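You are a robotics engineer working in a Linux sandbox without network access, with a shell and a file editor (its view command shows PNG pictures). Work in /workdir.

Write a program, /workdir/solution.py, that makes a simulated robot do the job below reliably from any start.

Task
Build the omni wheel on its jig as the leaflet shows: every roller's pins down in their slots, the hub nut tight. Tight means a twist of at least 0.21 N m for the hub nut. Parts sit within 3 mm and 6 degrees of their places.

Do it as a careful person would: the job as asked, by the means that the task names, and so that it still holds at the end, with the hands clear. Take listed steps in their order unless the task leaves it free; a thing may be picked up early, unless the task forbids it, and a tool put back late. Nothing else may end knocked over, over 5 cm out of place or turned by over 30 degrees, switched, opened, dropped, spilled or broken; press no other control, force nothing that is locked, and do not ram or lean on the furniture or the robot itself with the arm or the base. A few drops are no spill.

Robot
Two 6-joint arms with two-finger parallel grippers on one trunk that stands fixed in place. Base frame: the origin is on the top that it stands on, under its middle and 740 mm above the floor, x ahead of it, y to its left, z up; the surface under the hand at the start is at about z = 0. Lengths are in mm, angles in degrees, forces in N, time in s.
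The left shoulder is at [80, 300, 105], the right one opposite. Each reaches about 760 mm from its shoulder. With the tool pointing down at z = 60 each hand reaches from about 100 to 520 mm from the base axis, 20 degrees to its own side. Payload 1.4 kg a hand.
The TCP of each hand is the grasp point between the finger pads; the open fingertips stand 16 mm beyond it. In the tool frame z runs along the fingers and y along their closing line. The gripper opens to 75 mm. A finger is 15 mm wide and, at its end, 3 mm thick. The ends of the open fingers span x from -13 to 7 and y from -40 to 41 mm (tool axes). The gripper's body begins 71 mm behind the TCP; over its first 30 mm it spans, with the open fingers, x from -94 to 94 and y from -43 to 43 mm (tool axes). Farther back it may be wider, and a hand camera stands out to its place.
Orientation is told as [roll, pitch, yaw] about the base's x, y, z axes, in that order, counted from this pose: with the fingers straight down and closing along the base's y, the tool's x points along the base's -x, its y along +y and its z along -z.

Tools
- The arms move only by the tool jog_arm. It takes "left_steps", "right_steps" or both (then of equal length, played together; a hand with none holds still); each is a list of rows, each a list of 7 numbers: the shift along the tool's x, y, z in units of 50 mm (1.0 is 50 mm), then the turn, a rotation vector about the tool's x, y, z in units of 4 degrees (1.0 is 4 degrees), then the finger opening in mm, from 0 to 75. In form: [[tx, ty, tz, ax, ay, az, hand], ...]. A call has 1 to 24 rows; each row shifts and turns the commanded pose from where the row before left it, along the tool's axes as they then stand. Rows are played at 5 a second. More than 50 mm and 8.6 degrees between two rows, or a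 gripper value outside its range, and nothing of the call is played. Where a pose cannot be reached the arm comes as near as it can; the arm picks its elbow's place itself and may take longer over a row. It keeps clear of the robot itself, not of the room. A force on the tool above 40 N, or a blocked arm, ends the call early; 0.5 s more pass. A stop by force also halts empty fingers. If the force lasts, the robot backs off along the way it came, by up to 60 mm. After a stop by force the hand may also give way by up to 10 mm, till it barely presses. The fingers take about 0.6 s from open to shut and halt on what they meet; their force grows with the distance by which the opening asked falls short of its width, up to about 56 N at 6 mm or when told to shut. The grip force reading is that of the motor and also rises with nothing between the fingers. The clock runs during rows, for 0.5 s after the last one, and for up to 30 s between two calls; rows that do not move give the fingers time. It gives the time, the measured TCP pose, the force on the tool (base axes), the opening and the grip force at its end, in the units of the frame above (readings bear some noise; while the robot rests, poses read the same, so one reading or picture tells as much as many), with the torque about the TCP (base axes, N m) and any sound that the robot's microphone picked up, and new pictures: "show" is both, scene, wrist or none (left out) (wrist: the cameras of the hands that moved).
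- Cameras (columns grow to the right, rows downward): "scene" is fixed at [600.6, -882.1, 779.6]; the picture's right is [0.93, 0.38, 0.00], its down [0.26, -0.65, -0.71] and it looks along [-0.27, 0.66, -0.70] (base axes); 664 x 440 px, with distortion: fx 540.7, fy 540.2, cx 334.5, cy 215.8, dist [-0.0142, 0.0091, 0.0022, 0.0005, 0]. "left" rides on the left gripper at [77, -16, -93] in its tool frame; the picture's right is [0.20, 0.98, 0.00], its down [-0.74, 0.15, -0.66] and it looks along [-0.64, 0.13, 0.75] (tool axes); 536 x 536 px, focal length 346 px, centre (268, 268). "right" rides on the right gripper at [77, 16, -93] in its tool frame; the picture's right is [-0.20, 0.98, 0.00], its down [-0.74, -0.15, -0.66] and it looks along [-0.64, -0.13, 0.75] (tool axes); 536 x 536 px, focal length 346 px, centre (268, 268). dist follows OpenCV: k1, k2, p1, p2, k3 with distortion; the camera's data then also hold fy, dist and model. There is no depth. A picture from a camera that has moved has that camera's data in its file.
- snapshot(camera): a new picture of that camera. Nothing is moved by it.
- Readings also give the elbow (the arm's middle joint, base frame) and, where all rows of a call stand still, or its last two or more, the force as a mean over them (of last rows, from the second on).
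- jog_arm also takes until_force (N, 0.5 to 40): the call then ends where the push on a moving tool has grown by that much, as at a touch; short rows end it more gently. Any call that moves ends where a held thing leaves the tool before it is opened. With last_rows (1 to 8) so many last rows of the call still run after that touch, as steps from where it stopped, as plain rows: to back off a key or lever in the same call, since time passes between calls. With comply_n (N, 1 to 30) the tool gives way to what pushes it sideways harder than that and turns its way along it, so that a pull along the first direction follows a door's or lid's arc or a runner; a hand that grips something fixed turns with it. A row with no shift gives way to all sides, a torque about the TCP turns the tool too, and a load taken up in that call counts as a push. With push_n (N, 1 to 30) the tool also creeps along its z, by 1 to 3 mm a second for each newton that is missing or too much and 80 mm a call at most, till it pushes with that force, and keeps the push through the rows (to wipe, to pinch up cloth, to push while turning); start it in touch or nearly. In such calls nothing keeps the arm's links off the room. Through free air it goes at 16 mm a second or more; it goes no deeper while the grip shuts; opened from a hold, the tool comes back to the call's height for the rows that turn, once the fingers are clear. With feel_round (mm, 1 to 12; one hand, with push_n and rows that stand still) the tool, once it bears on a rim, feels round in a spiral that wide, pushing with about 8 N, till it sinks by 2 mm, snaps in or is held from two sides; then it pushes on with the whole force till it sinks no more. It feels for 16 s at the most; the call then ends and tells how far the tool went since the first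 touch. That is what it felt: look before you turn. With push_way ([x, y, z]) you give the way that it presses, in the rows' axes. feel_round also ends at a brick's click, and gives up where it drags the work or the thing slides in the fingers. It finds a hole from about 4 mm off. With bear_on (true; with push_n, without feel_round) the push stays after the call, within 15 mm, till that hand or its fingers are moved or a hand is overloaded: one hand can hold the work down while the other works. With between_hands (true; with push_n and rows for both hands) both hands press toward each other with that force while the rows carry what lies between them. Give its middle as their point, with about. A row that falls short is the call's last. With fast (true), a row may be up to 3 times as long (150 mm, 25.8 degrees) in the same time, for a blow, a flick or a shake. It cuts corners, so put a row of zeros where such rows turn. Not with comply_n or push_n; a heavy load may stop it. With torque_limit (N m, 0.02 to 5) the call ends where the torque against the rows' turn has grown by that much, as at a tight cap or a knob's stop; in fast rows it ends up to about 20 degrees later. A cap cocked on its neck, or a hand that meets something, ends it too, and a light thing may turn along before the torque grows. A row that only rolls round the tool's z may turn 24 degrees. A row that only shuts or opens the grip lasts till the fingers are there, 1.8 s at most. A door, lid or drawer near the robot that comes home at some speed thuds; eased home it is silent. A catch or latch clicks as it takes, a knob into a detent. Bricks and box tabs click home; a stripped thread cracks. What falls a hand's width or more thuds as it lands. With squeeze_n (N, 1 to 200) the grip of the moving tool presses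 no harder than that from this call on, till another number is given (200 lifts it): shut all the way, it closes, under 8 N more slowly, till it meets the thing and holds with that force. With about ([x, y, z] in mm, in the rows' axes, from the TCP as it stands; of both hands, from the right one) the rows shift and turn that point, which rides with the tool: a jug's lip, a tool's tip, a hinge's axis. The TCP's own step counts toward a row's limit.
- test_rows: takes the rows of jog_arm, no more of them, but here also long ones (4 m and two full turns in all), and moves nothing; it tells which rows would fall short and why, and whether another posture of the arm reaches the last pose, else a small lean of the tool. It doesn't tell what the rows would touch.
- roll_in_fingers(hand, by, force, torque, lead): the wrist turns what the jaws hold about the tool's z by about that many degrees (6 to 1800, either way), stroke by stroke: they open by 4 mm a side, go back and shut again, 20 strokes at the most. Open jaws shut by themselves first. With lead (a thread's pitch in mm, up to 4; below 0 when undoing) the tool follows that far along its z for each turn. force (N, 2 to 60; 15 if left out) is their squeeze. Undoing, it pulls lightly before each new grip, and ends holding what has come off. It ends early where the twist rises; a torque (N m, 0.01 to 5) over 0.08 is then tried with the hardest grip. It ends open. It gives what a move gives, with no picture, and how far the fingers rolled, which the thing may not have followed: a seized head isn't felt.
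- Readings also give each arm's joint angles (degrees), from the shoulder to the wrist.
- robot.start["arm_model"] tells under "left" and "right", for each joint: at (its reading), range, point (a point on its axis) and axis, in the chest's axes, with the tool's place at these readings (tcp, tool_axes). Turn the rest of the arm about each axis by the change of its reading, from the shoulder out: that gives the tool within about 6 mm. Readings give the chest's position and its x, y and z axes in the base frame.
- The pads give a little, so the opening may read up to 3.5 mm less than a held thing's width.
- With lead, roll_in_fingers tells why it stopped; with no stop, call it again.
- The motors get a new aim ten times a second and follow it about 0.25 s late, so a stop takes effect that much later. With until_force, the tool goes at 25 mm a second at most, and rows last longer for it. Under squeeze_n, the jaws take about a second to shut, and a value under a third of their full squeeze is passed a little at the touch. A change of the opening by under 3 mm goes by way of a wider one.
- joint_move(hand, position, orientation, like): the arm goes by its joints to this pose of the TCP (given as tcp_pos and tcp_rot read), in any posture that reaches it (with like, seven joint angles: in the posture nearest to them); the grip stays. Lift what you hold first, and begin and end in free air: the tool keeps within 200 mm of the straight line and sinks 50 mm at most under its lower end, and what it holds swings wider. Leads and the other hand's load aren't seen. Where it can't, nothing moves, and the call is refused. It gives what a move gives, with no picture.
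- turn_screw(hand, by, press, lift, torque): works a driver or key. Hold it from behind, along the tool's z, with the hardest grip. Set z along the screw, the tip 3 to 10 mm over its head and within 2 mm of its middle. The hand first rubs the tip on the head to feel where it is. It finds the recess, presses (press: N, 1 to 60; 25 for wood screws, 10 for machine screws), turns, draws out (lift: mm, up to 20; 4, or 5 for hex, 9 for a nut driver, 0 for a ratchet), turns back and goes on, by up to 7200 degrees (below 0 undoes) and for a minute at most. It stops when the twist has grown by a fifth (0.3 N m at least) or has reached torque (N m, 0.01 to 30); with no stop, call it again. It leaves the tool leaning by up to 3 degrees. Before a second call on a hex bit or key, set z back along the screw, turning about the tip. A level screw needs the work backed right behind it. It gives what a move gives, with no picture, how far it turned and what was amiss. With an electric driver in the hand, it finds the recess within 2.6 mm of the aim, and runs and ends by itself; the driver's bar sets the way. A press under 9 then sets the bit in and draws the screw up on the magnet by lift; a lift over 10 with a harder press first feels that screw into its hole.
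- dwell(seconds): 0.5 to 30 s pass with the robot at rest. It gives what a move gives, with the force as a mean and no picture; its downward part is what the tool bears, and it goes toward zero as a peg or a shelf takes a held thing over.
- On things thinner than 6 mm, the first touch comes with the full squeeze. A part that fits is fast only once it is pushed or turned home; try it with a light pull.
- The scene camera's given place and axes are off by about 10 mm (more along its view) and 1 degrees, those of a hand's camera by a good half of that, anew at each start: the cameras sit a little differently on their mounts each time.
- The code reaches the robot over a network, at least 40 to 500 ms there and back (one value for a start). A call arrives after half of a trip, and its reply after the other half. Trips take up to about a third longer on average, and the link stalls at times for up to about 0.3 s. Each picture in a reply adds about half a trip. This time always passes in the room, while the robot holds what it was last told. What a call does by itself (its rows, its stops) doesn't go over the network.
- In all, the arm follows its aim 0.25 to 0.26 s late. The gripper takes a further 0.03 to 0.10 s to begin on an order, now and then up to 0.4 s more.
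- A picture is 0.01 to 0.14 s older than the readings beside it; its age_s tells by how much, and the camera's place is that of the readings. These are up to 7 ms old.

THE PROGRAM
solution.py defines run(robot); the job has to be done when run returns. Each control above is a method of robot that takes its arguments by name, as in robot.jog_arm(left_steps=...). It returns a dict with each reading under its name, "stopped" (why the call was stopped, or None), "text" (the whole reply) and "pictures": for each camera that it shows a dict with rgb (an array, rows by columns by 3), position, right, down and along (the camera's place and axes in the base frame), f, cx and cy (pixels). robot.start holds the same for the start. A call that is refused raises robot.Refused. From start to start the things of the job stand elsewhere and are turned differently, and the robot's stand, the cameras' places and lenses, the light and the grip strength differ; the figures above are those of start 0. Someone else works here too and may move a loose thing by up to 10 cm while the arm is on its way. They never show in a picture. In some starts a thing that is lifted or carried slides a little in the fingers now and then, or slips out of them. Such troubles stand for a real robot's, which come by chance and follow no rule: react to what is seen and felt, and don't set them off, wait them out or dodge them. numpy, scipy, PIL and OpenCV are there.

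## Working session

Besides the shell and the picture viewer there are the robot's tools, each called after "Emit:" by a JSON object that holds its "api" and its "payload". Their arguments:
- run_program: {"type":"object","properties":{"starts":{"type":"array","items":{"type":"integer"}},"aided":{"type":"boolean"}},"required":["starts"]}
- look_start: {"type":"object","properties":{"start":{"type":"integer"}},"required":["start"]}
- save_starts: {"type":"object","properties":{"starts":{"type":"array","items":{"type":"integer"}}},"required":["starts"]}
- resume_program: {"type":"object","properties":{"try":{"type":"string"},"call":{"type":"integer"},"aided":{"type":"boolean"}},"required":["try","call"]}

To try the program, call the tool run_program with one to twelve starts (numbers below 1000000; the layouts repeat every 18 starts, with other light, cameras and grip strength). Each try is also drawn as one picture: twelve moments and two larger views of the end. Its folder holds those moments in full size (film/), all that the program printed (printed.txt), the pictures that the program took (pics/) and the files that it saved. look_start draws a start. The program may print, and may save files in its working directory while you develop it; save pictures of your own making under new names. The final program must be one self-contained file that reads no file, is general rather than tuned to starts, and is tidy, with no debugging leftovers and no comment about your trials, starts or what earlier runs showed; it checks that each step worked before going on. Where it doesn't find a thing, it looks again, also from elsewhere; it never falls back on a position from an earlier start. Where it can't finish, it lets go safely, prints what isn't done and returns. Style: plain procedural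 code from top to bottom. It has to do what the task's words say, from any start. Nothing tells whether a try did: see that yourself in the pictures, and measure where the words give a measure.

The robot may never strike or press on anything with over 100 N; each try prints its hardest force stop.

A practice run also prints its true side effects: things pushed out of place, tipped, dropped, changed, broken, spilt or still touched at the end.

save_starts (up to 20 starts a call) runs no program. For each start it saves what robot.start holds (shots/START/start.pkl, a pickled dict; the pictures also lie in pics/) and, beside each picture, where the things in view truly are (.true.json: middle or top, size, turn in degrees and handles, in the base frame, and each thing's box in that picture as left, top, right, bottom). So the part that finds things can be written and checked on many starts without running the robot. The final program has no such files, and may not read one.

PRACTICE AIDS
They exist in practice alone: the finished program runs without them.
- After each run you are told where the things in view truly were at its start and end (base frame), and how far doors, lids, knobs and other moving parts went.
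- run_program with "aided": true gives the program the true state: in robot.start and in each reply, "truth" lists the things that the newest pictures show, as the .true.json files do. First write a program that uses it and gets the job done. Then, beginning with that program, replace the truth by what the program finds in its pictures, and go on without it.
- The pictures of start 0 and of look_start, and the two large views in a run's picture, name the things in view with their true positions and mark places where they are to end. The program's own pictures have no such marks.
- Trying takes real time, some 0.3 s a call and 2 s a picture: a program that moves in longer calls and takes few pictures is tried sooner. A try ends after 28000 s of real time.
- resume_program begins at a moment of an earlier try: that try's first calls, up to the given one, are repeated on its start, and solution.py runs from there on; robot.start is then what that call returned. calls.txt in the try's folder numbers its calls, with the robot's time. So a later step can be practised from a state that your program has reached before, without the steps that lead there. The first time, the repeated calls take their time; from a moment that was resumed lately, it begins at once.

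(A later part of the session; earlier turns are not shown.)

```bash
cd /workdir && wc -l src/*.py && ls runs | tail -20 && cat src/g_job.py
```

```text
   212 src/a_base.py
   222 src/b_space.py
   384 src/c_see.py
   167 src/d_move.py
   354 src/e_look.py
   186 src/f_plan.py
   529 src/g_job.py
    42 src/z_dbg.py
  2096 total
016_start29
016_start30
016_start31
016_start33
016_start35
016_start36
017_start26
018_start26
019_start38
019_start39
019_start40
019_start41
019_start43
019_start44
019_start46
019_start47
019_start48
019_start51
019_start52
019_start54
# ---------------------------------------------------------------- taking and putting

def see_loose(view, thing):
    """Measures a loose thing that the hand has come to. Tells whether it is about where it was."""
    before = thing['pose']
    if thing['kind'] == 'roller':
        pose, share = fit_roller(view, before, [8, 8, 6, 0.1, 6 if on_wheel(before) else 0.3, 10], (20, 12, 8, 5, 3))
        sketch(view, pose, roller_outline(view), f'r{share:.2f}')  #DBG
        pose = pose if share > 0.7 else None
    else:
        pose = fit_shape(view, thing['kind'], before)
    if pose is None:
        thing['sure'] = False
        scan(view, (thing['kind'],))
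        return False
    if thing['kind'] == 'roller' and in_holder(before):
        moved = shift(*(pose - before)[:2, 3], 0)
        WORLD['cradles'] = [moved @ cradle if in_row(before, cradle) else cradle for cradle in WORLD['cradles']]
        for other in WORLD['loose']:
            if other['kind'] == 'roller' and in_row(before, other['pose']):
                other['pose'] = moved @ other['pose']
    thing['pose'] = pose
    return apart(pose, before) < 16 and abs(heading(inverse(before) @ pose)) < 12


def holding(hand):
    return ARM[hand]['held'] is not None and ARM[hand]['opening'] > min(WIDTH[ARM[hand]['held']['kind']] - 7, 15)


def see_held(view, bare=True):
    """Measures how the hand holds its load. Tells whether it could."""
    held = ARM[view['hand']]['held']
    guess = view['tool'] @ held['pose']
    if held['kind'] == 'roller':
        pose, share = fit_roller(view, guess, [2, 1, 2, 0.1, 2, 2], (), bare)
        if share < 0.85:
            fits = [fit_roller(view, guess @ turn(1, pitch), [4, 1.5, 4, 0.1, 6, 2], (14, 9, 5, 3), bare) for pitch in (0, 15, -15)]
            pose, share = max([(pose, share + 0.05)] + fits, key=lambda f: f[1])
        sketch(view, pose, roller_outline(view, bare), f'held {share:.2f}')  #DBG
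        pose = upright(pose, -view['tool'][:3, 2]) if share > 0.6 else None
    else:
        pose = fit_shape(view, held['kind'], guess)
    if pose is not None:
        held['pose'] = inverse(view['tool']) @ pose
    return pose is not None


def settle_on(robot, hand, target, point, tolerance, rounds=3):
    """Trims the posture, by the readings, until a frame on the tool is at the target."""
    for _ in range(rounds):
        miss = to_step(inverse(target) @ tool_now(hand) @ point)
        if np.hypot(*miss[:2]) < tolerance and abs(miss[2]) < 1.6 * tolerance and abs(miss[5]) < 2 * tolerance:
            return
        glide(robot, hand, [solve(hand, target, point, SHOULDER_AND_WRIST if abs(miss[2]) > tolerance else WRIST)])


def let_go(robot, hand, loose=True):
    """Opens the fingers and draws back along them. What they held is then to be looked for there."""
    held = ARM[hand]['held']
    if loose:
        pose = level(tool_now(hand) @ held['pose'], BARREL * (held['kind'] == 'roller'))
        WORLD['loose'].append({'kind': held['kind'], 'pose': pose, 'sure': False, 'failed': 0})
    set_grip(robot, hand, max(WIDTH[held['kind']], ARM[hand]['opening']) + 7, 3)
    ARM[hand]['held'] = None
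    move(robot, hand, tool_now(hand) @ shift(0, 0, -28))


def approach(robot, hand, thing, tool, opening, back, over):
    """Brings the tool near a pose at a thing: so far back along the fingers and so far over it.

    Gives that pose as the thing is seen from there, or None.
    """
    grip = inverse(resting(thing)) @ tool
    hovers = posture_for(hand, shift(0, 0, over) @ tool @ shift(0, 0, -np.arange(44 - over // 2, 20, -4)))
    thing['failed'] += 1
    if not travel(robot, hand, hovers[np.argmax(slack(hand, hovers) > 2)], opening, tool):
        return shun(hand, tool)
    for nearer in (True, False):
        if not see_loose(look(robot, hand), thing):
            log('take: not where it was')  #DBG
            return None
        goal = (level(thing['pose'], thing['pose'][2, 3]) if lies_flat(thing) else thing['pose']) @ grip
        log('take', thing['kind'], to_step(inverse(goal) @ tool_now(hand)), 'at', thing['pose'][:3, 3], thing['pose'][2, :3])  #DBG
        if nearer:
            move(robot, hand, shift(0, 0, over) @ goal @ shift(0, 0, -back))
    return goal


def close_in(robot, hand, goal):
    """Brings the fingertips the last bit of the way."""
    pinch = shift(*(goal @ [0, 0, 11, 1])[:3])
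    if np.linalg.norm((goal - tool_now(hand))[:3, 3]) > 12:
        move(robot, hand, goal)
    settle_on(robot, hand, pinch, inverse(goal) @ pinch, 0.9, 4)
    log('take settled', to_step(inverse(pinch) @ tool_now(hand) @ inverse(goal) @ pinch), posture_now(hand))  #DBG


def take(robot, hand, thing, hold):
    """Picks a thing up. Tells whether the hand now holds it."""
    kind, arm = thing['kind'], ARM[hand]
    held = holds(kind)[0][hold]
    tools, cost = (a[hold] for a in take_costs(hand, thing))
    if not np.isfinite(cost.min()):
        return False
    spare, back, over = (8, 20, 0) if kind == 'roller' else (16, 0, 8)
    goal = approach(robot, hand, thing, tools[cost.argmin()], WIDTH[kind] + spare, back, over)
    if goal is None:
        return False
    close_in(robot, hand, goal)
    set_grip(robot, hand, 0, squeeze_n=SQUEEZE[kind])
    WORLD['loose'] = [t for t in WORLD['loose'] if t is not thing]
    arm['held'], goal = {'kind': kind, 'pose': held}, tool_now(hand)
    if holding(hand):
        move(robot, hand, shift(0, 0, put_rise(kind, thing['pose'])) @ goal)
    if holding(hand) and see_held(look(robot, hand)):
        log('held', arm['opening'], to_step(inverse(held) @ arm['held']['pose']))  #DBG
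        arm['held']['from'] = goal @ arm['held']['pose']
        return True
    log('take: not held', arm['opening'])  #DBG
    shun(hand, goal)
    if holding(hand):
        move(robot, hand, goal, touch=True)
    let_go(robot, hand)
    return False


def draw_nearer(robot, thing):
    """Slides a thing that is too far to take towards an arm. Seen from afar, it may seem farther than it is."""
    plan = plan_pull(thing, 0) or plan_pull(thing, 12) or plan_pull(thing, 24)
    if plan is None:
        raise RuntimeError(f"the {NAMES[thing['kind']]} is out of reach")
    (hand, tool, pull), pinched = plan, thing['kind'] in ('middle', 'cover')
    prepare(robot, hand)
    goal = approach(robot, hand, thing, tool, PINCH_OPENING if pinched else 1, 20, 0 if pinched else 14)
    if goal is None:
        return
    if pinched:
        close_in(robot, hand, goal)
        set_grip(robot, hand, 0, squeeze_n=20)
        goal = tool_now(hand)
    else:
        move(robot, hand, shift(0, 0, 14) @ goal)
        goal = shift(0, 0, -3) @ goal
        move(robot, hand, goal, touch=True)
    look(robot, hand)  #DBG
    glide(robot, hand, along(hand, shift(*np.outer(pull[:3, 3], np.linspace(0.1, 1, 16))) @ goal), touch=True)
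    look(robot, hand)  #DBG
    log('pulled', to_step(inverse(pull @ goal) @ tool_now(hand)), ARM[hand]['opening'], ARM[hand]['force'])  #DBG
    if pinched:
        set_grip(robot, hand, PINCH_OPENING, 3)
    move(robot, hand, shift(0, 0, 30) @ tool_now(hand))
    thing.update(pose=pull @ thing['pose'], sure=False, failed=0)


def carry_over(robot, hand, place):
    """Carries the load to above a place. Gives the turn with which it will go there, or None."""
    held = ARM[hand]['held']
    tools, cost = (a[0] for a in put_costs(hand, held['kind'], place, held['pose'][None]))
    for k in np.argsort(cost)[:3]:
        above = shift(0, 0, put_rise(held['kind'], place)) @ tools[k]
        if np.isfinite(cost[k]) and holding(hand) and travel(robot, hand, posture_for(hand, above), onward=tools[k]) and holding(hand):
            return spins(held['kind'])[0][k]
        if holding(hand):
            shun(hand, tools[k] if np.isfinite(cost[k]) else held['from'] @ inverse(held['pose']))
    return None


def set_down(robot, hand, places):
    """Lays the load at the first of these places that the hand can bring it to, or else back where it was taken."""
    held = ARM[hand]['held']
    for place in places:
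        spin = carry_over(robot, hand, place)
        if spin is not None:
            place = place @ spin
            break
    else:
        place = held['from']
        above = posture_for(hand, shift(0, 0, put_rise(held['kind'], place)) @ place @ inverse(held['pose']))
        if holding(hand) and not (slack(hand, above) > 0 and travel(robot, hand, above)) and holding(hand):
            raise RuntimeError(f"the {NAMES[held['kind']]} cannot be laid down")
    if holding(hand):
        settle_on(robot, hand, shift(0, 0, put_rise(held['kind'], place)) @ place, held['pose'], 1)
        see_held(look(robot, hand))
        move(robot, hand, shift(0, 0, -2) @ place @ inverse(held['pose']), shake=TREMOR, touch=True)
        look(robot, hand)  #DBG
    let_go(robot, hand)
    look(robot, hand)  #DBG


def put_aside(robot, hand):
    """Lays a load that could not be mounted on the bench, or a roller back in its holder, to be taken anew."""
    held, places = ARM[hand]['held'], []
    log('PUT ASIDE', holding(hand))  #DBG
    if holding(hand):
        move(robot, hand, shift(0, 0, max(put_rise(held['kind'], tool_now(hand) @ held['pose']), 10)) @ tool_now(hand))
    if holding(hand) and not (held['kind'] == 'roller' and in_holder(held['from'])):
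        places = sorted(bare_spots(held['kind']), key=lambda place: put_costs(hand, held['kind'], place, held['pose'][None])[1].min())
    set_down(robot, hand, places[:6])


def fetch(robot, kind, slots, later=()):
    """Takes a thing that suits one of the slots, leaving those that the later slots need.

    Gives the hand and the slot's index, or None if it has to be tried again.
    """
    things = find_loose(robot, kind)
    things = [thing for thing in things if on_wheel(thing['pose'])] or things
    costs = transfer_costs(things, [WORLD['wheel'] @ slot for slot in [*slots, *later]], things[0] if len(things) == 1 else None)
    best = costs.min((2, 3))
    due = np.arange(best.shape[1]) < len(slots)
    pairs = zip(*linear_sum_assignment(np.minimum(best, 200) * (1 + 0.1 * due) - 1000 * due))
    row, index = min((pair for pair in pairs if pair[1] < len(slots)), key=lambda pair: best[pair])
    thing, costs, spots = things[row], costs[row, index] - 8 * things[row]['failed'], None
    log('PLAN', kind, costs.min(), thing['pose'][:3, 3], index)  #DBG
    easiest = min(take_costs(hand, thing)[1].min() for hand in HANDS)
    far = min(np.linalg.norm(thing['pose'][:2, 3] - BASE[hand]) for hand in HANDS) > 580
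    if far and easiest > 2 * AWKWARD and not in_holder(thing['pose']):
        return draw_nearer(robot, thing)
    if costs.min() > AWKWARD * (4 if kind == 'roller' else 1):     # on the bare bench a roller may roll away
        survey(robot, ())
        places = bare_spots(kind)
        if places:
            first = transfer_costs([dict(thing, failed=0)], places, thing)[0]
            second = transfer_costs([dict(thing, pose=place, failed=0) for place in places], [WORLD['wheel'] @ slots[index]], thing)[:, 0]
            total = first.min((1, 2)) + second.min((1, 2))
            log('RELAY', total.min(), places[total.argmin()][:3, 3])  #DBG
            if total.min() < costs.min() - 4:
                costs, spots = first[total.argmin()], [places[k] for k in np.argsort(total)[:6]]
    if not np.isfinite(costs.min()):
        log('NOPLAN')  #DBG
        for other in WORLD['loose']:
            if apart(other['pose'], thing['pose']) < 110:
                other.update(sure=False, failed=0)
        WORLD['cradles'] = [cradle for cradle in WORLD['cradles'] if not 10 < apart(cradle, thing['pose']) < 110]
        return None
    side, hold = np.unravel_index(costs.argmin(), costs.shape)
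    hand = HANDS[side]
    prepare(robot, hand)
    if not take(robot, hand, thing, hold):
        return None
    if spots is not None:
        return set_down(robot, hand, spots)
    return hand, index


# ---------------------------------------------------------------- mounting

NUDGES = np.array([[0, 0], [0.7, 0], [-0.7, 0], [0, 0.7], [0, -0.7], [1.3, 0], [-1.3, 0]])


def measure(robot, hand, slot, bare=True):
    """Looks at the load and the wheel. Gives the load's target, its frame on the tool and how far it is off."""
    view, held = look(robot, hand), ARM[hand]['held']
    see_held(view, bare)
    load = view['tool'] @ held['pose']
    if held['kind'] in ('roller', 'nut') or load[2, 3] > SHAFT_STEP + 5:     # lower down a plate hides the wheel
        see_wheel(view, [(held['kind'], load)] * (held['kind'] != 'roller'))
    if held['kind'] in ('roller', 'nut') and WORLD['seen by'] != hand:
        follow_wheel(view)
    target = WORLD['last seen'] @ slot
    if held['kind'] == 'roller':
        load = upright(load, target[:3, 2])
    miss = to_step(inverse(target) @ load)
    log('   miss', miss, 'held', to_step(held['pose'])[:3], 'wheel', to_step(WORLD['last seen']), ARM[hand]['force'], ARM[hand]['opening'])  #DBG
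    return target, inverse(view['tool']) @ load, miss


def line_up(robot, hand, slot, height, tolerance):
    """Brings the load to this height right above its slot. Gives the last measurement, or None."""
    for tries_left in range(6, -1, -1):
        if not holding(hand):
            return None
        target, point, miss = measure(robot, hand, slot)
        goal = target @ shift(0, 0, height)
        if WORLD['seen by'] != hand and tries_left < 5:
            return None
        if not tries_left:
            break
        if WORLD['seen by'] != hand:
            move(robot, hand, shift(0, 0, 12) @ tool_now(hand))
        elif abs(miss[2] - height) > 5 or np.hypot(*miss[:2]) > 6 or np.hypot(*miss[3:5]) > 2.5:
            move(robot, hand, goal @ inverse(point))
        elif abs(miss[2] - height) > 2:
            glide(robot, hand, [solve(hand, goal, point, SHOULDER_AND_WRIST)], shake=TREMOR)
        elif np.hypot(*miss[:2]) > tolerance or abs(miss[5]) > min(2 * tolerance, 1.4):
            glide(robot, hand, [solve(hand, goal, point, WRIST)], shake=TREMOR)
        else:
            break
    return (target, point, miss) if np.hypot(*miss[:2]) < 3 else None


def sink(robot, hand, slot, sight, height, limit):
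    """Lowers the load to this height. Gives the last measurement, or None if it stays above the limit."""
    for wiggle in (1, 1.5, 2)[:2 if height else 3]:
        target, point, miss = sight
        goal = target @ shift(0, 0, height - wiggle + (height > 0))
        way = straight(hand, goal @ inverse(point), 6) if miss[2] - height > 12 else [solve(hand, goal, point, SHOULDER_AND_WRIST)]
        glide(robot, hand, way, shake=TREMOR * wiggle, touch=True)
        log('  sink', height, wiggle)  #DBG
        if not holding(hand):
            break
        sight = measure(robot, hand, slot, bare=False)
        if sight[2][2] < (limit if height or wiggle > 1 else 2.2):
            return sight
    return None


def descent(kind, slot):
    """The stages of a load's way down: height and tolerance for lining up, the heights to sink to with their limits, the nudges."""
    if kind == 'roller':
        return [(15.5, 0.5, [(7, 10.5), (0, 4)], shift(NUDGES[:, 0], 0.6 * NUDGES[:, 1], 0))]
    tip, step = SHAFT_TOP - slot[2, 3], SHAFT_STEP - slot[2, 3]
    if kind == 'nut':
        return [(tip + 4, 0.4, [(tip - 4.5, tip - 2), (THREAD_START, THREAD_START + 4)], shift(*0.7 * NUDGES.T, 0))]
    onto_shaft = [(tip - 10, tip - 5)] + [(step - 4, step - 1)] * (kind == 'middle')
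    return [(tip + 4, 0.8, onto_shaft, shift(*NUDGES.T, 0)), (11, 1.3, [(0, 2.2)], turn(2, NUDGES[:, 0] + NUDGES[:, 1] / 2))]


def mount(robot, hand, slot):
    """Lowers the load onto its place on the wheel and lets go. What does not go down is laid aside."""
    kind = ARM[hand]['held']['kind']
    spin = carry_over(robot, hand, WORLD['wheel'] @ slot)
    if spin is None:
        return put_aside(robot, hand)
    slot, WORLD['seen by'] = slot @ turn(2, heading(spin)), None
    for clear, tolerance, heights, nudges in descent(kind, slot):
        for nudge in nudges:
            log(' line up', clear, to_step(nudge))  #DBG
            sight = line_up(robot, hand, slot @ nudge, clear, tolerance)
            for height, limit in heights:
                sight = sight and sink(robot, hand, slot @ nudge if height else slot, sight, height, limit)
            if sight or not holding(hand) or WORLD['seen by'] is None:
                break
        if not sight:
            if holding(hand):
                shun(hand, WORLD['wheel'] @ slot @ inverse(ARM[hand]['held']['pose']))
            return put_aside(robot, hand)
    let_go(robot, hand, loose=False)
    return True


def fill_layer(robot, layer):
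    """Lays rollers into the five pairs of slots, until a look at the whole wheel shows all of them down."""
    for _ in range(24):
        empty = [k for k in range(5) if (layer, k) not in WORLD['seated']]
        strays = [t for t in WORLD['loose'] if t['kind'] == 'roller' and t['sure'] and on_wheel(t['pose']) and t['pose'][2, 3] > JIG_TOP]
        if not empty and not strays:
            return
        checkpoint(robot, f'roller{layer}{5 - len(empty)}')  #DBG
        fetched = fetch(robot, 'roller', [seat(layer, k) for k in empty or [0]], [seat(1, k) for k in range(5 - 5 * layer)])
        if fetched and not empty:
            put_aside(robot, fetched[0])
        elif fetched:
            hand, k = fetched[0], empty[fetched[1]]
            view = mount(robot, hand, seat(layer, k)) and look(robot, hand)
            seated = view and see_wheel(view) is not None and roller_is_seated(view, seat(layer, k))
            if seated:
                WORLD['seated'].append((layer, k))
            if not seated or len(empty) == 1:
                check_rollers(robot)
    raise RuntimeError('the rollers do not go down into their slots')


def add_part(robot, kind):
    """Sets a plate or the nut onto the shaft. Tells whether it is in its place."""
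    for _ in range(8):
        checkpoint(robot, kind)  #DBG
        fetched = fetch(robot, kind, [PLACES[kind]])
        if fetched:
            mount(robot, fetched[0], PLACES[kind])
            if check_part(robot, fetched[0], kind):
                WORLD['loose'] = [thing for thing in WORLD['loose'] if thing['kind'] != kind]
                return True
            if not any(thing['kind'] == kind and thing['sure'] for thing in WORLD['loose']):
                break
    return False


# ---------------------------------------------------------------- the nut

TWIST = 0.45              # N m to be read at rest: well over the 0.21 asked for, as the reading bears friction


def nut_height(robot, hand, guess):
    """How far above the cover the nut sits on the shaft, or None."""
    view = look(robot, hand)
    place = PLACES['nut'] @ shift(0, 0, guess)
    wheel = see_wheel(view, [('nut', WORLD['last seen'] @ place)])
    pose = None if wheel is None else fit_shape(view, 'nut', wheel @ place)
    log('nut', true('hub nut'), None if wheel is None else to_step(wheel))  #DBG
    return (inverse(wheel @ PLACES['nut']) @ pose)[2, 3] if is_in_place('nut', pose) else None


def twist(hand, nut):
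    """The torque, in N m, with which the hand turns the nut clockwise."""
    lever = (tool_now(hand) - nut)[:3, 3] / 1000
    return (ARM[hand]['torque'] + np.cross(lever, ARM[hand]['force']))[2]


def pull_tight(robot, hand, nut, hold):
    """Turns the gripped nut on in small steps. Gives the greatest twist that was read."""
    most = 0
    for angle in range(4, 41, 4):
        if not glide(robot, hand, along(hand, nut @ shift(0, 0, -1.5) @ turn(2, [-angle]) @ inverse(hold)), touch=True):
            break
        most = max(most, twist(hand, nut))
        log('  twist', angle, twist(hand, nut), heading(inverse(nut) @ tool_now(hand) @ hold), ARM[hand]['opening'])  #DBG
        if most > TWIST or (angle >= 12 and most < 0.09):
            break
    return most


def tighten_nut(robot):
    """Runs the nut down stroke by stroke and pulls it tight. Gives the twist that was read."""
    checkpoint(robot, 'tighten')  #DBG
    thing = {'kind': 'nut', 'pose': WORLD['wheel'] @ PLACES['nut'] @ shift(0, 0, THREAD_START), 'sure': True, 'failed': 0}
    WORLD['loose'].append(thing)
    hand, hold, first, span = plan_strokes(thing)
    log('strokes', hand, to_step(hold), first, span)  #DBG
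    prepare(robot, hand)
    slot, angles = PLACES['nut'] @ turn(2, first), np.linspace(0, span, int(span / 7.5) + 2)
    strokes = along(hand, WORLD['wheel'] @ slot @ turn(2, -angles) @ inverse(hold))
    park(robot, OTHER[hand], sum((arm_solids(hand, posture) for posture in strokes[::4]), []))
    hover = WORLD['wheel'] @ slot @ shift(0, 0, THREAD_START) @ inverse(hold) @ shift(0, 0, -28)
    if span < 24 or not travel(robot, hand, posture_for(hand, hover), STROKE_OPENING):
        raise RuntimeError('there is no room to turn the nut')
    height, press, drift, snug, unseen = THREAD_START, 1.5, None, False, 0
    for _ in range(int(3600 / span) + 12):
        seen = nut_height(robot, hand, height)
        unseen = unseen + 1 if seen is None else 0
        if unseen > 3:
            break
        if seen is not None:
            press, height = (min(press + 0.5, 4) if seen > height - 0.15 and seen > 2 else 1.5), seen
        wheel = WORLD['last seen']
        nut = level(wheel @ slot, (wheel @ slot)[2, 3] + height)
        if np.linalg.norm((tool_now(hand) @ hold - nut)[:3, 3]) > 6:
            move(robot, hand, nut @ inverse(hold))
        settle_on(robot, hand, nut, hold, 1.2, 2)
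        set_grip(robot, hand, 0, squeeze_n=200 if snug else 35)
        log('regrip', to_step(inverse(nut) @ tool_now(hand) @ hold), ARM[hand]['opening'])  #DBG
        ARM[hand]['held'] = {'kind': 'nut', 'pose': hold}
        poses = shift(*np.outer(np.zeros(3) if drift is None else drift, angles / span)) @ nut @ turn(2, -angles) @ inverse(hold)
        gripped = 25 < ARM[hand]['opening'] < 32
        if gripped and snug:
            reached = pull_tight(robot, hand, nut, hold)
            if reached > TWIST and height < 1.5:
                let_go(robot, hand, loose=False)
                return reached
            if reached > TWIST:     # it binds before it is down: ease it back
                glide(robot, hand, along(hand, nut @ turn(2, [0, 6, 12]) @ inverse(hold)), touch=True)
            snug = reached > 0.12
        elif gripped:
            snug = not glide(robot, hand, along(hand, shift(0, 0, -press) @ poses[1:]), touch=True, torque_limit=0.15)
            log('turned', snug, twist(hand, nut), ARM[hand]['opening'], to_step(inverse(nut) @ tool_now(hand) @ hold))  #DBG
            snug = snug or twist(hand, nut) > 0.15
        set_grip(robot, hand, STROKE_OPENING, 3)
        ARM[hand]['held'] = None
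        step = np.abs((poses - tool_now(hand))[:, :3, :3]).sum((1, 2)).argmin()
        if drift is None and step == len(poses) - 1 and nut_height(robot, hand, height) is not None:
            drift = ((WORLD['last seen'] - wheel) @ [0, 0, JIG_TOP, 1])[:3]
        glide(robot, hand, along(hand, poses[max(step - 1, 0)::-1]))
    move(robot, hand, tool_now(hand) @ shift(0, 0, -28))
    raise RuntimeError('the nut does not get tight')


# ---------------------------------------------------------------- the job

def set_up(robot):
    """Reads the start, finds each hand's camera on its mount and the leaflet, and lifts the hands."""
    start, scene = robot.start, robot.start['pictures']['scene']
    WORLD.update({'leaflet': None, 'wheel': None, 'seen by': None, 'stage': 'hub', 'seated': [], 'loose': [], 'cradles': [],
                  'edges': {}, 'gain': colour_gain(scene), 'scene_fix': np.eye(4), 'camera': np.array(scene['position'], float)})
    for hand in HANDS:
        ARM[hand] = {'offset': np.zeros(6), 'shift': np.zeros(3), 'grip': 75.0, 'held': None, 'parked': False, 'shunned': []}
    note(start)
    for hand in HANDS:
        picture, arm = start['pictures'][hand], ARM[hand]
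        arm['gain'] = colour_gain(picture)
        arm['eye'], _ = find_eye(make_view(picture, arm['gain'], camera_pose(picture)), read_pose(start, hand), arm['opening'])
        take_aim(start, hand)
    WORLD['leaflet'] = find_leaflet(scene_view(scene))[1]
    for hand in HANDS:
        glide(robot, hand, [raised(hand, posture_now(hand), 175)])


def add_layer(robot, layer, plate):
    """Five rollers and the plate over them. If the plate does not go down, the rollers are checked again."""
    for _ in range(4):
        fill_layer(robot, layer)
        if add_part(robot, plate):
            WORLD['stage'] = plate
            return
        check_rollers(robot)
    raise RuntimeError(f'the {NAMES[plate]} does not go down')


def build(robot):
    set_up(robot)
    find_wheel(robot)
    add_layer(robot, 0, 'middle')
    add_layer(robot, 1, 'cover')
    if not any(add_part(robot, 'nut') for _ in range(4)):
        raise RuntimeError('the nut does not go onto the shaft')
    return tighten_nut(robot)


def withdraw(robot, hand):
    """Lays down what the hand may still hold and folds the arm away."""
    held = ARM[hand]['held']
    try:
        if held is not None and 'from' in held:
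            put_aside(robot, hand)
        elif held is not None:
            let_go(robot, hand)
        park(robot, hand)
    except (RuntimeError, robot.Refused) as trouble:
        print(f'The {hand} hand stays where it is: {trouble}.')


def run(robot):
    try:
        print(f'The wheel is built; the nut took a twist of {build(robot):.2f} N m.')
    except Exception as trouble:
        import traceback; log('TROUBLE', traceback.format_exc())  #DBG
        plates = {'hub': 'both plates', 'middle': 'the cover plate', 'cover': 'no plate'}[WORLD.get('stage', 'hub')]
        print(f"Not finished: {trouble}. Still to mount: {10 - len(WORLD.get('seated', []))} rollers and {plates}; the nut is not tight.")
    for hand in HANDS:
        withdraw(robot, hand)
```

```bash
cd /workdir && cat src/d_move.py src/a_base.py
```

```text
# ---------------------------------------------------------------- moving

FRICTION = np.array([0.3, 0.75, 0.55, 0.35, 0.3, 0.3])    # how far each joint trails its aim
SHAKE = (1, -0.85, 0.7, -0.55, 0.4, -0.25, 0.1, 0)
TREMOR = np.array([0, 0, 0, 0.7, 0.7, 0.8])               # a shake of the wrist that frees it from its friction
WRIST, SHOULDER_AND_WRIST = [3, 4, 5], [1, 3, 4, 5]


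def read_pose(reply, hand):
    pose = shift(*reply[hand + '_tcp_pos'])
    pose[:3, :3] = Rotation.from_euler('xyz', reply[hand + '_tcp_rot'], degrees=True).as_matrix()
    return pose @ DOWN


def note(reply):
    """Takes over the readings of a reply."""
    for hand in HANDS:
        angles = np.delete(reply[hand + '_joint angles'], 2) - [0, 0, 0, 0, 90, 0]
        angles *= [-1, 1, 1, 1, -1, -1] if hand == 'left' else 1
        ARM[hand]['motors'] = angles + 0.3 * np.clip(posture_for(hand, read_pose(reply, hand)) - angles, -0.2, 0.2)
        ARM[hand]['opening'] = reply[hand + '_opening']
        ARM[hand]['force'], ARM[hand]['torque'] = np.array(reply[hand + '_wrist_force']), np.array(reply[hand + '_torque'])
    WORLD['time'] = reply['time']  #DBG
    for k in reply:  #DBG
        if any(w in k for w in ('sound', 'heard', 'micro')): log('SOUND', k, reply[k])  #DBG


def take_aim(reply, hand):
    """After a stop the robot's aim is the pose that it measured."""
    ARM[hand]['aim'] = posture_for(hand, read_pose(reply, hand))


def play(robot, hand, aims, opening=None, **options):
    """Plays motor aims, each in one row or as many as it needs. Tells whether all were played."""
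    arm = ARM[hand]
    if opening is not None:
        arm['grip'] = float(opening)
    path = [arm['aim']]
    for aim in np.clip(aims, LIMITS[hand][0] + 0.3, LIMITS[hand][1] - 0.3):
        probe = tool_at(hand, np.linspace(path[-1], aim, 7))
        steps = 6 * np.array([to_step(inverse(a) @ b) for a, b in zip(probe, probe[1:])])
        count = max(np.linalg.norm(steps[:, :3], axis=1).max() / 44, np.linalg.norm(steps[:, 3:], axis=1).max() / 7.8,
                    np.abs(aim - path[-1]).max() / 9)
        path += list(np.linspace(path[-1], aim, int(count) + 2)[1:])
    poses = tool_at(hand, np.array(path))
    rows = [(to_step(inverse(a) @ b) / [50, 50, 50, 4, 4, 4]).tolist() + [arm['grip']] for a, b in zip(poses, poses[1:])]
    for first in range(0, len(rows), 24):
        reply = robot.jog_arm(**{hand + '_steps': rows[first:first + 24]}, **options)
        note(reply)
        if reply['stopped'] or any('out of reach' in key for key in reply):
            log('STOP', reply['stopped'], [k for k in reply if 'reach' in k], ARM[hand]['opening'], ARM[hand]['force'])  #DBG
            take_aim(reply, hand)
            return False
    arm['aim'] = path[-1]
    return True


def glide(robot, hand, corners, opening=None, shake=None, touch=False, **options):
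    """Goes through these postures, each joint aimed as far ahead as its friction holds it back.

    Unless the move may end in touch, what it is off by corrects the aim, which wanders over many calls.
    """
    arm = ARM[hand]
    here, aims = arm['motors'], []
    if not corners:
        return False
    for goal in motors_for(hand, np.array(corners)):
        lead = FRICTION * np.clip((goal - here) / 0.06, -1, 1)
        aims += [here + 0.8 * lead] * (not aims) + [goal + lead]
        here = goal
    if shake is None:
        aims += [aims[-1], aims[-1], here]
    else:
        aims += [np.where(shake > 0, here + shake * k, aims[-1] if i < 2 else here) for i, k in enumerate(SHAKE)]
    before = arm['motors']  #DBG
    done = play(robot, hand, aims, opening, **options)
    if done and not touch:
        arm['aim'] = arm['aim'] + 0.2 * np.clip(arm['motors'] - here, -0.8, 0.8)
    MOVES.append((hand, before, motors_for(hand, corners[-2]) if len(corners) > 1 else before, here, arm['motors'], shake, touch))  #DBG
    return done or (not touch and effort(arm['motors'] - here) < 2.5)


def along(hand, poses):
    """Postures for these poses of the tool, as far as the arm gets."""
    postures = posture_for(hand, poses)
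    return list(postures[np.logical_and.accumulate(slack(hand, postures) > 0.5)])


def straight(hand, goal, step=12):
    """Postures along the straight line from the tool's pose to the goal."""
    start = tool_now(hand)
    way = to_step(inverse(start) @ goal)
    count = int(max(np.linalg.norm(way[:3]), 3 * np.linalg.norm(way[3:])) / step) + 1
    return along(hand, np.array([start @ from_step(way * (k + 1) / count) for k in range(count)]))


def move(robot, hand, goal, opening=None, **options):
    """Goes straight to a pose. Tells whether it got there."""
    postures = straight(hand, goal)
    return glide(robot, hand, postures, opening, **options) and np.allclose(tool_at(hand, postures[-1]), goal, atol=0.1)


def solve(hand, target, point, joints, tilt_weight=0.05):
    """The posture, differing in these joints only, that brings a frame on the tool to the target."""
    posture, weights = posture_now(hand), np.array([1, 1, 1, tilt_weight, tilt_weight, 0.6])
    start = posture.copy()
    for _ in range(3):
        trials = np.vstack([posture, posture + 0.05 * np.eye(6)[joints]])
        misses = np.array([to_step(pose) for pose in inverse(target) @ tool_at(hand, trials) @ point]) * weights
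        if joints == WRIST:
            misses[:, 2] *= 0.05
        jacobian = (misses[1:] - misses[0]) / 0.05
        posture[joints] -= np.linalg.solve(jacobian @ jacobian.T + 0.01 * np.eye(len(joints)),
                                           jacobian @ misses[0] + 0.01 * (posture - start)[joints])
    return posture


def set_grip(robot, hand, opening, rows=2, **options):
    return play(robot, hand, [ARM[hand]['aim']] * rows, opening, **options)


def travel(robot, hand, goal, opening=None, onward=None):
    """Goes to a posture by a free path. Tells whether it got there.

    The other arm makes room for that, and for the pose to which the tool will go on.
    """
    other, width = OTHER[hand], max(opening or 0, ARM[hand]['opening'])
    stays = np.array([goal] if onward is None else [goal, posture_for(hand, onward)])
    room = min(gap[:, 1:].min() for gap in gaps(hand, stays, width, arm_solids(other, posture_now(other)), loaded=True))
    way = find_way(hand, goal, width) if room > 35 else None
    for elsewhere in (False, True):
        if way is None:
            passed = [*np.linspace(posture_now(hand), goal, 4), *stays[1:]]
            park(robot, other, [part for posture in passed for part in arm_solids(hand, posture)], elsewhere)
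            way = find_way(hand, goal, width)
    log('travel', hand, goal.round(), 'no way' if way is None else len(way))  #DBG
    ARM[hand]['parked'] = False
    return way is not None and glide(robot, hand, way, opening)


def park(robot, hand, clear_of=(), elsewhere=False):
    """Folds an arm away, clear of these solids, where it hides least of the work from the fixed camera."""
    arm = ARM[hand]
    if arm['parked'] and not clear_of and not elsewhere:
        return
    now, work = posture_now(hand), WORLD['leaflet'] @ shift(0, -200, 0)
    swing, roll, high = grid(np.arange(-70, 141, 10) * np.sign(BASE[hand][1]), (-80, 0, 80), (0, 1))
    postures = np.c_[swing, [-18, 110, 78, 0] + np.outer(high, [-10, -20, -10, 0]), roll]
    centres, radii = arm_spheres(hand, postures)
    spots = carry(work, at_height(np.stack(grid(np.arange(-400, 401, 80), np.arange(-240, 161, 80)), 1), 10))
    rays = unit(spots - WORLD['camera'])
    misses = np.linalg.norm(np.cross((centres - WORLD['camera'])[:, :, None], rays), axis=-1)
    hides = (misses < radii[:, None] + 25).any(1).sum(1)
    room, planned = (np.hstack(gaps(hand, postures, 75, solids, loaded=True)).min(1) for solids in (obstacles(hand), clear_of))
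    walled = np.hstack(gaps(hand, postures, 75, room_solids())).min(1) < 0
    passed = (swing - now[0]) * (swing[:, None] - swing) > 0
    crowding = np.maximum(420 - apart(tool_at(hand, postures), work), 0) / 12
    cost = hides + crowding + 3 * high + np.abs(postures - now).sum(1) / 60 + 2 * np.maximum(45 - np.minimum(room, planned), 0)
    cost += 2 * (passed & walled).sum(1) + 100 * elsewhere * (np.abs(swing - now[0]) < 35)
    for k in [k for k in np.argsort(cost) if room[k] > 12][:8]:
        way = find_way(hand, postures[k], arm['opening'])
        log('park', hand, postures[k], way is not None)  #DBG
        if way is not None and glide(robot, hand, way):
            break
    arm['parked'] = True


"""Builds the omni wheel: five rollers, middle plate, five rollers, cover plate, hub nut.

Lengths are in mm and angles in degrees. A pose is a 4x4 matrix, a posture six joint angles.
"""
import cv2
import numpy as np
from scipy.optimize import least_squares, linear_sum_assignment
from scipy.sparse.csgraph import dijkstra
from scipy.spatial.transform import Rotation

ARM = {}      # for each hand: posture, motor aims, calibration, what it holds
WORLD = {}    # where the things were last seen


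# ---------------------------------------------------------------- poses

def turn(axis, degrees):
    """Rotation about x, y or z (0, 1, 2)."""
    angle = np.radians(degrees)
    pose = np.zeros(np.shape(angle) + (4, 4)) + np.eye(4)
    i, j = (axis + 1) % 3, (axis + 2) % 3
    pose[..., i, i] = pose[..., j, j] = np.cos(angle)
    pose[..., j, i] = np.sin(angle)
    pose[..., i, j] = -np.sin(angle)
    return pose


def shift(x, y, z):
    pose = np.zeros(np.broadcast(x, y, z).shape + (4, 4)) + np.eye(4)
    pose[..., 0, 3], pose[..., 1, 3], pose[..., 2, 3] = x, y, z
    return pose


def inverse(pose):
    return np.linalg.inv(pose)


def carry(pose, points):
    """The points of a frame, seen from outside of it."""
    return points @ np.swapaxes(pose[..., :3, :3], -1, -2) + pose[..., None, :3, 3]


def to_step(pose):
    """A pose as shift and rotation vector."""
    return np.r_[pose[:3, 3], Rotation.from_matrix(pose[:3, :3]).as_rotvec(degrees=True)]


def from_step(step):
    pose = shift(*step[:3])
    pose[:3, :3] = Rotation.from_rotvec(step[3:], degrees=True).as_matrix()
    return pose


def heading(pose):
    return np.degrees(np.arctan2(pose[1, 0], pose[0, 0]))


def level(pose, z):
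    """The pose laid flat at this height."""
    return shift(pose[0, 3], pose[1, 3], z) @ turn(2, heading(pose))


def lean(pose):
    return np.degrees(np.arccos(np.clip(pose[..., 2, 2], -1, 1)))


def apart(a, b):
    """Level distance between two poses."""
    return np.linalg.norm((a - b)[..., :2, 3], axis=-1)


def grid(*values):
    """All combinations of the values, as flat arrays."""
    return [a.ravel().astype(float) for a in np.meshgrid(*values, indexing='ij')]


def unit(vectors):
    return vectors / np.maximum(np.linalg.norm(vectors, axis=-1, keepdims=True), 1e-9)


def ring(radius, count):
    angle = np.arange(count) * 2 * np.pi / count
    return radius * np.c_[np.cos(angle), np.sin(angle)]


def at_height(points, z):
    return np.c_[points, np.full(len(points), float(z))]


# ---------------------------------------------------------------- the parts

ROLLER_CIRCLE = 48.8      # from the shaft to a roller's axis
RIM = 58.6                # outer radius of the spoke plates
JIG_TOP = 41.0
HUB_FACE = 55.0           # top of the hub's spokes above the bench
MIDDLE_FACE = 22.9        # top of the middle plate's spokes above its underside
COVER_TOP = 19.6
SHAFT_STEP = 95.0         # where the plain shaft ends and the thread begins
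SHAFT_TOP = 116.0
THREAD_START = 7.0        # the nut slides down the shaft to this height above the cover
NUT_RADIUS, NUT_HEIGHT = 15.0, 15.0
BARREL, BARREL_END, BARREL_HALF = 11.0, 8.65, 16.5
PIN_DEPTH = 4.0           # a seated roller's axis below the face with the slots
IN_HOLDER = 16.0          # a roller's axis above the bench in its holder

NAMES = {'roller': 'roller', 'middle': 'middle plate', 'cover': 'cover plate', 'nut': 'nut'}
PLACES = {'hub': np.eye(4), 'middle': shift(0, 0, HUB_FACE) @ turn(2, 36),
          'cover': shift(0, 0, HUB_FACE + MIDDLE_FACE) @ turn(2, 36), 'nut': shift(0, 0, HUB_FACE + MIDDLE_FACE + COVER_TOP)}


def star(slots):
    """Outline of five spokes with their heads. The gaps for the rollers lie at 0, 72, ... degrees."""
    spoke = turn(2, 36)[:2, :2]
    half = [spoke @ [15.5, -3.85], spoke @ [47.9, -3.85], [41, 17.3]]
    if slots:
        half += [[45.9, 17.3], [45.9, 22.9], [51.7, 22.9], [51.7, 17.3]]
    half = np.array(half + [RIM * turn(2, a)[:2, 0] for a in (17.2, 26.6)])
    mirror = spoke @ np.diag([1, -1]) @ spoke.T
    one = np.vstack([[16, 0], half, RIM * spoke[:, 0], half[::-1] @ mirror])
    return np.vstack([one @ turn(2, 72 * k)[:2, :2].T for k in range(5)])


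# Each shape is a stack of prisms: outline, from z, to z, and the edges that show
# (b: bottom, t: top, u: upright corners, s: the sides of a round one, h: rim of a hole).
SHAPES = {
    'hub': [(star(False), 41.15, 49.5, 'b'), (star(True), 49.5, HUB_FACE, 'tu'),
            (ring(6, 24), HUB_FACE, SHAFT_STEP, 's'), (ring(4, 24), SHAFT_STEP, SHAFT_TOP, '')],
    'middle': [(star(False) @ turn(2, 36)[:2, :2].T, 0, 8.5, 'btu'), (star(False), 8.5, 17.4, 'b'),
               (star(True), 17.4, MIDDLE_FACE, 'tu'), (ring(13, 48), MIDDLE_FACE, 31.3, 'ts'),
               (ring(6.28, 24), 31.3, 31.3, 'h')],
    'cover': [(star(False), 0, 8.3, 'btu'), (ring(17.4, 48), 8.3, COVER_TOP, 'ts'),
              (ring(6.27, 24), COVER_TOP, COVER_TOP, 'h')],
    'nut': [(ring(14.9, 48), 4.0, 14.2, 'bts'), (ring(14.1, 48), 14.2, NUT_HEIGHT, 't')],
}


# ---------------------------------------------------------------- the arms

HANDS = ('left', 'right')
OTHER = {'left': 'right', 'right': 'left'}
BASE = {'left': (60, 300), 'right': (60, -300)}
LIMITS = {'left': np.array([[-173, -88, 20, -88, -88, -118], [148, 118, 175, 88, 88, 118]]),
          'right': np.array([[-148, -88, 20, -88, -88, -118], [173, 118, 175, 88, 88, 118]])}
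DOWN = turn(1, 180)       # fingers down, closing along y
READY = np.array([0, 25, 74, 81, 0, 0.0])     # about this posture the readings of the TCP's place are true
FINGERTIP = 16.0


def links(hand, posture):
    """Frames of the upper arm, the forearm, the wrist and the tool."""
    q = np.moveaxis(np.asarray(posture, float), -1, 0)
    upper = shift(*BASE[hand], 105) @ turn(2, q[0]) @ shift(20, 0, 0) @ turn(1, q[1])
    fore = upper @ shift(0, 0, 264) @ turn(1, q[2])
    wrist = fore @ shift(-60, 0, 245) @ turn(1, q[3])
    return upper, fore, wrist, wrist @ shift(0, 0, 74) @ turn(0, q[4]) @ turn(2, q[5]) @ shift(44, 0, 166.3)


def tool_at(hand, posture):
    return links(hand, posture)[3]


def posture_for(hand, pose):
    """Joint angles, elbow up, that bring the tool to this pose; the elbow is straight where it is too far."""
    centre = (pose @ np.array([-44, 0, -166.3, 1]))[..., :3] - [*BASE[hand], 105]
    swing = np.arctan2(centre[..., 1], centre[..., 0])
    rest = turn(2, -np.degrees(swing)) @ pose
    pitch = np.arctan2(rest[..., 0, 2], rest[..., 2, 2]) % (2 * np.pi)
    out = np.hypot(centre[..., 0], centre[..., 1]) - 20 - 74 * np.sin(pitch)
    up = centre[..., 2] - 74 * np.cos(pitch)
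    fore = np.hypot(60, 245)
    bend = np.arccos(np.clip((out ** 2 + up ** 2 - 264 ** 2 - fore ** 2) / (2 * 264 * fore), -1, 1))
    shoulder = np.arctan2(out, up) - np.arctan2(fore * np.sin(bend), 264 + fore * np.cos(bend))
    elbow = bend + np.arctan2(60, 245)
    return np.degrees(np.stack([swing, shoulder, elbow, pitch - shoulder - elbow,
                                -np.arcsin(np.clip(rest[..., 1, 2], -1, 1)),
                                np.arctan2(rest[..., 1, 0], rest[..., 1, 1])], -1))


def true_posture(hand, motors):
    """The posture that the arm is in when its motors read so."""
    return posture_for(hand, shift(*ARM[hand]['shift']) @ tool_at(hand, motors)) + ARM[hand]['offset']


def motors_for(hand, posture):
    return posture_for(hand, shift(*-ARM[hand]['shift']) @ tool_at(hand, posture - ARM[hand]['offset']))


def slack(hand, posture):
    """Degrees left till a joint's limit, or till the robot would refuse to come nearer to a shoulder or the mast."""
    motors = motors_for(hand, posture)
    to_limits = np.minimum(np.minimum(motors, posture) - LIMITS[hand][0], LIMITS[hand][1] - np.maximum(motors, posture))
    wrist, tool = links(hand, motors)[2:]
    points = np.concatenate([carry(tool, np.array([[82, 16 if hand == 'right' else -16, -99], [-44, 0, -166], [-80, 0, -90]])),
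                             carry(wrist, np.array([[-70, 0, 65]]))], -2)
    mast = (13 - 0.34 * np.maximum(points[..., 2:] - 98, 0)) * [1, 0]
    keep_off = (BASE[hand], [84, 60, 0, 0]), (BASE[OTHER[hand]], [84, 100, 95, 84]), (mast, [42, 65, 45, 65])
    room = np.min([np.linalg.norm(points[..., :2] - axis, axis=-1) - least for axis, least in keep_off], 0)
    return np.minimum(to_limits.min(-1), room.min(-1) / 3)


def posture_now(hand):
    return true_posture(hand, ARM[hand]['motors'])


def tool_now(hand):
    return tool_at(hand, posture_now(hand))


def azimuth(hand, point):
    return np.degrees(np.arctan2(point[1] - BASE[hand][1], point[0] - BASE[hand][0]))
```

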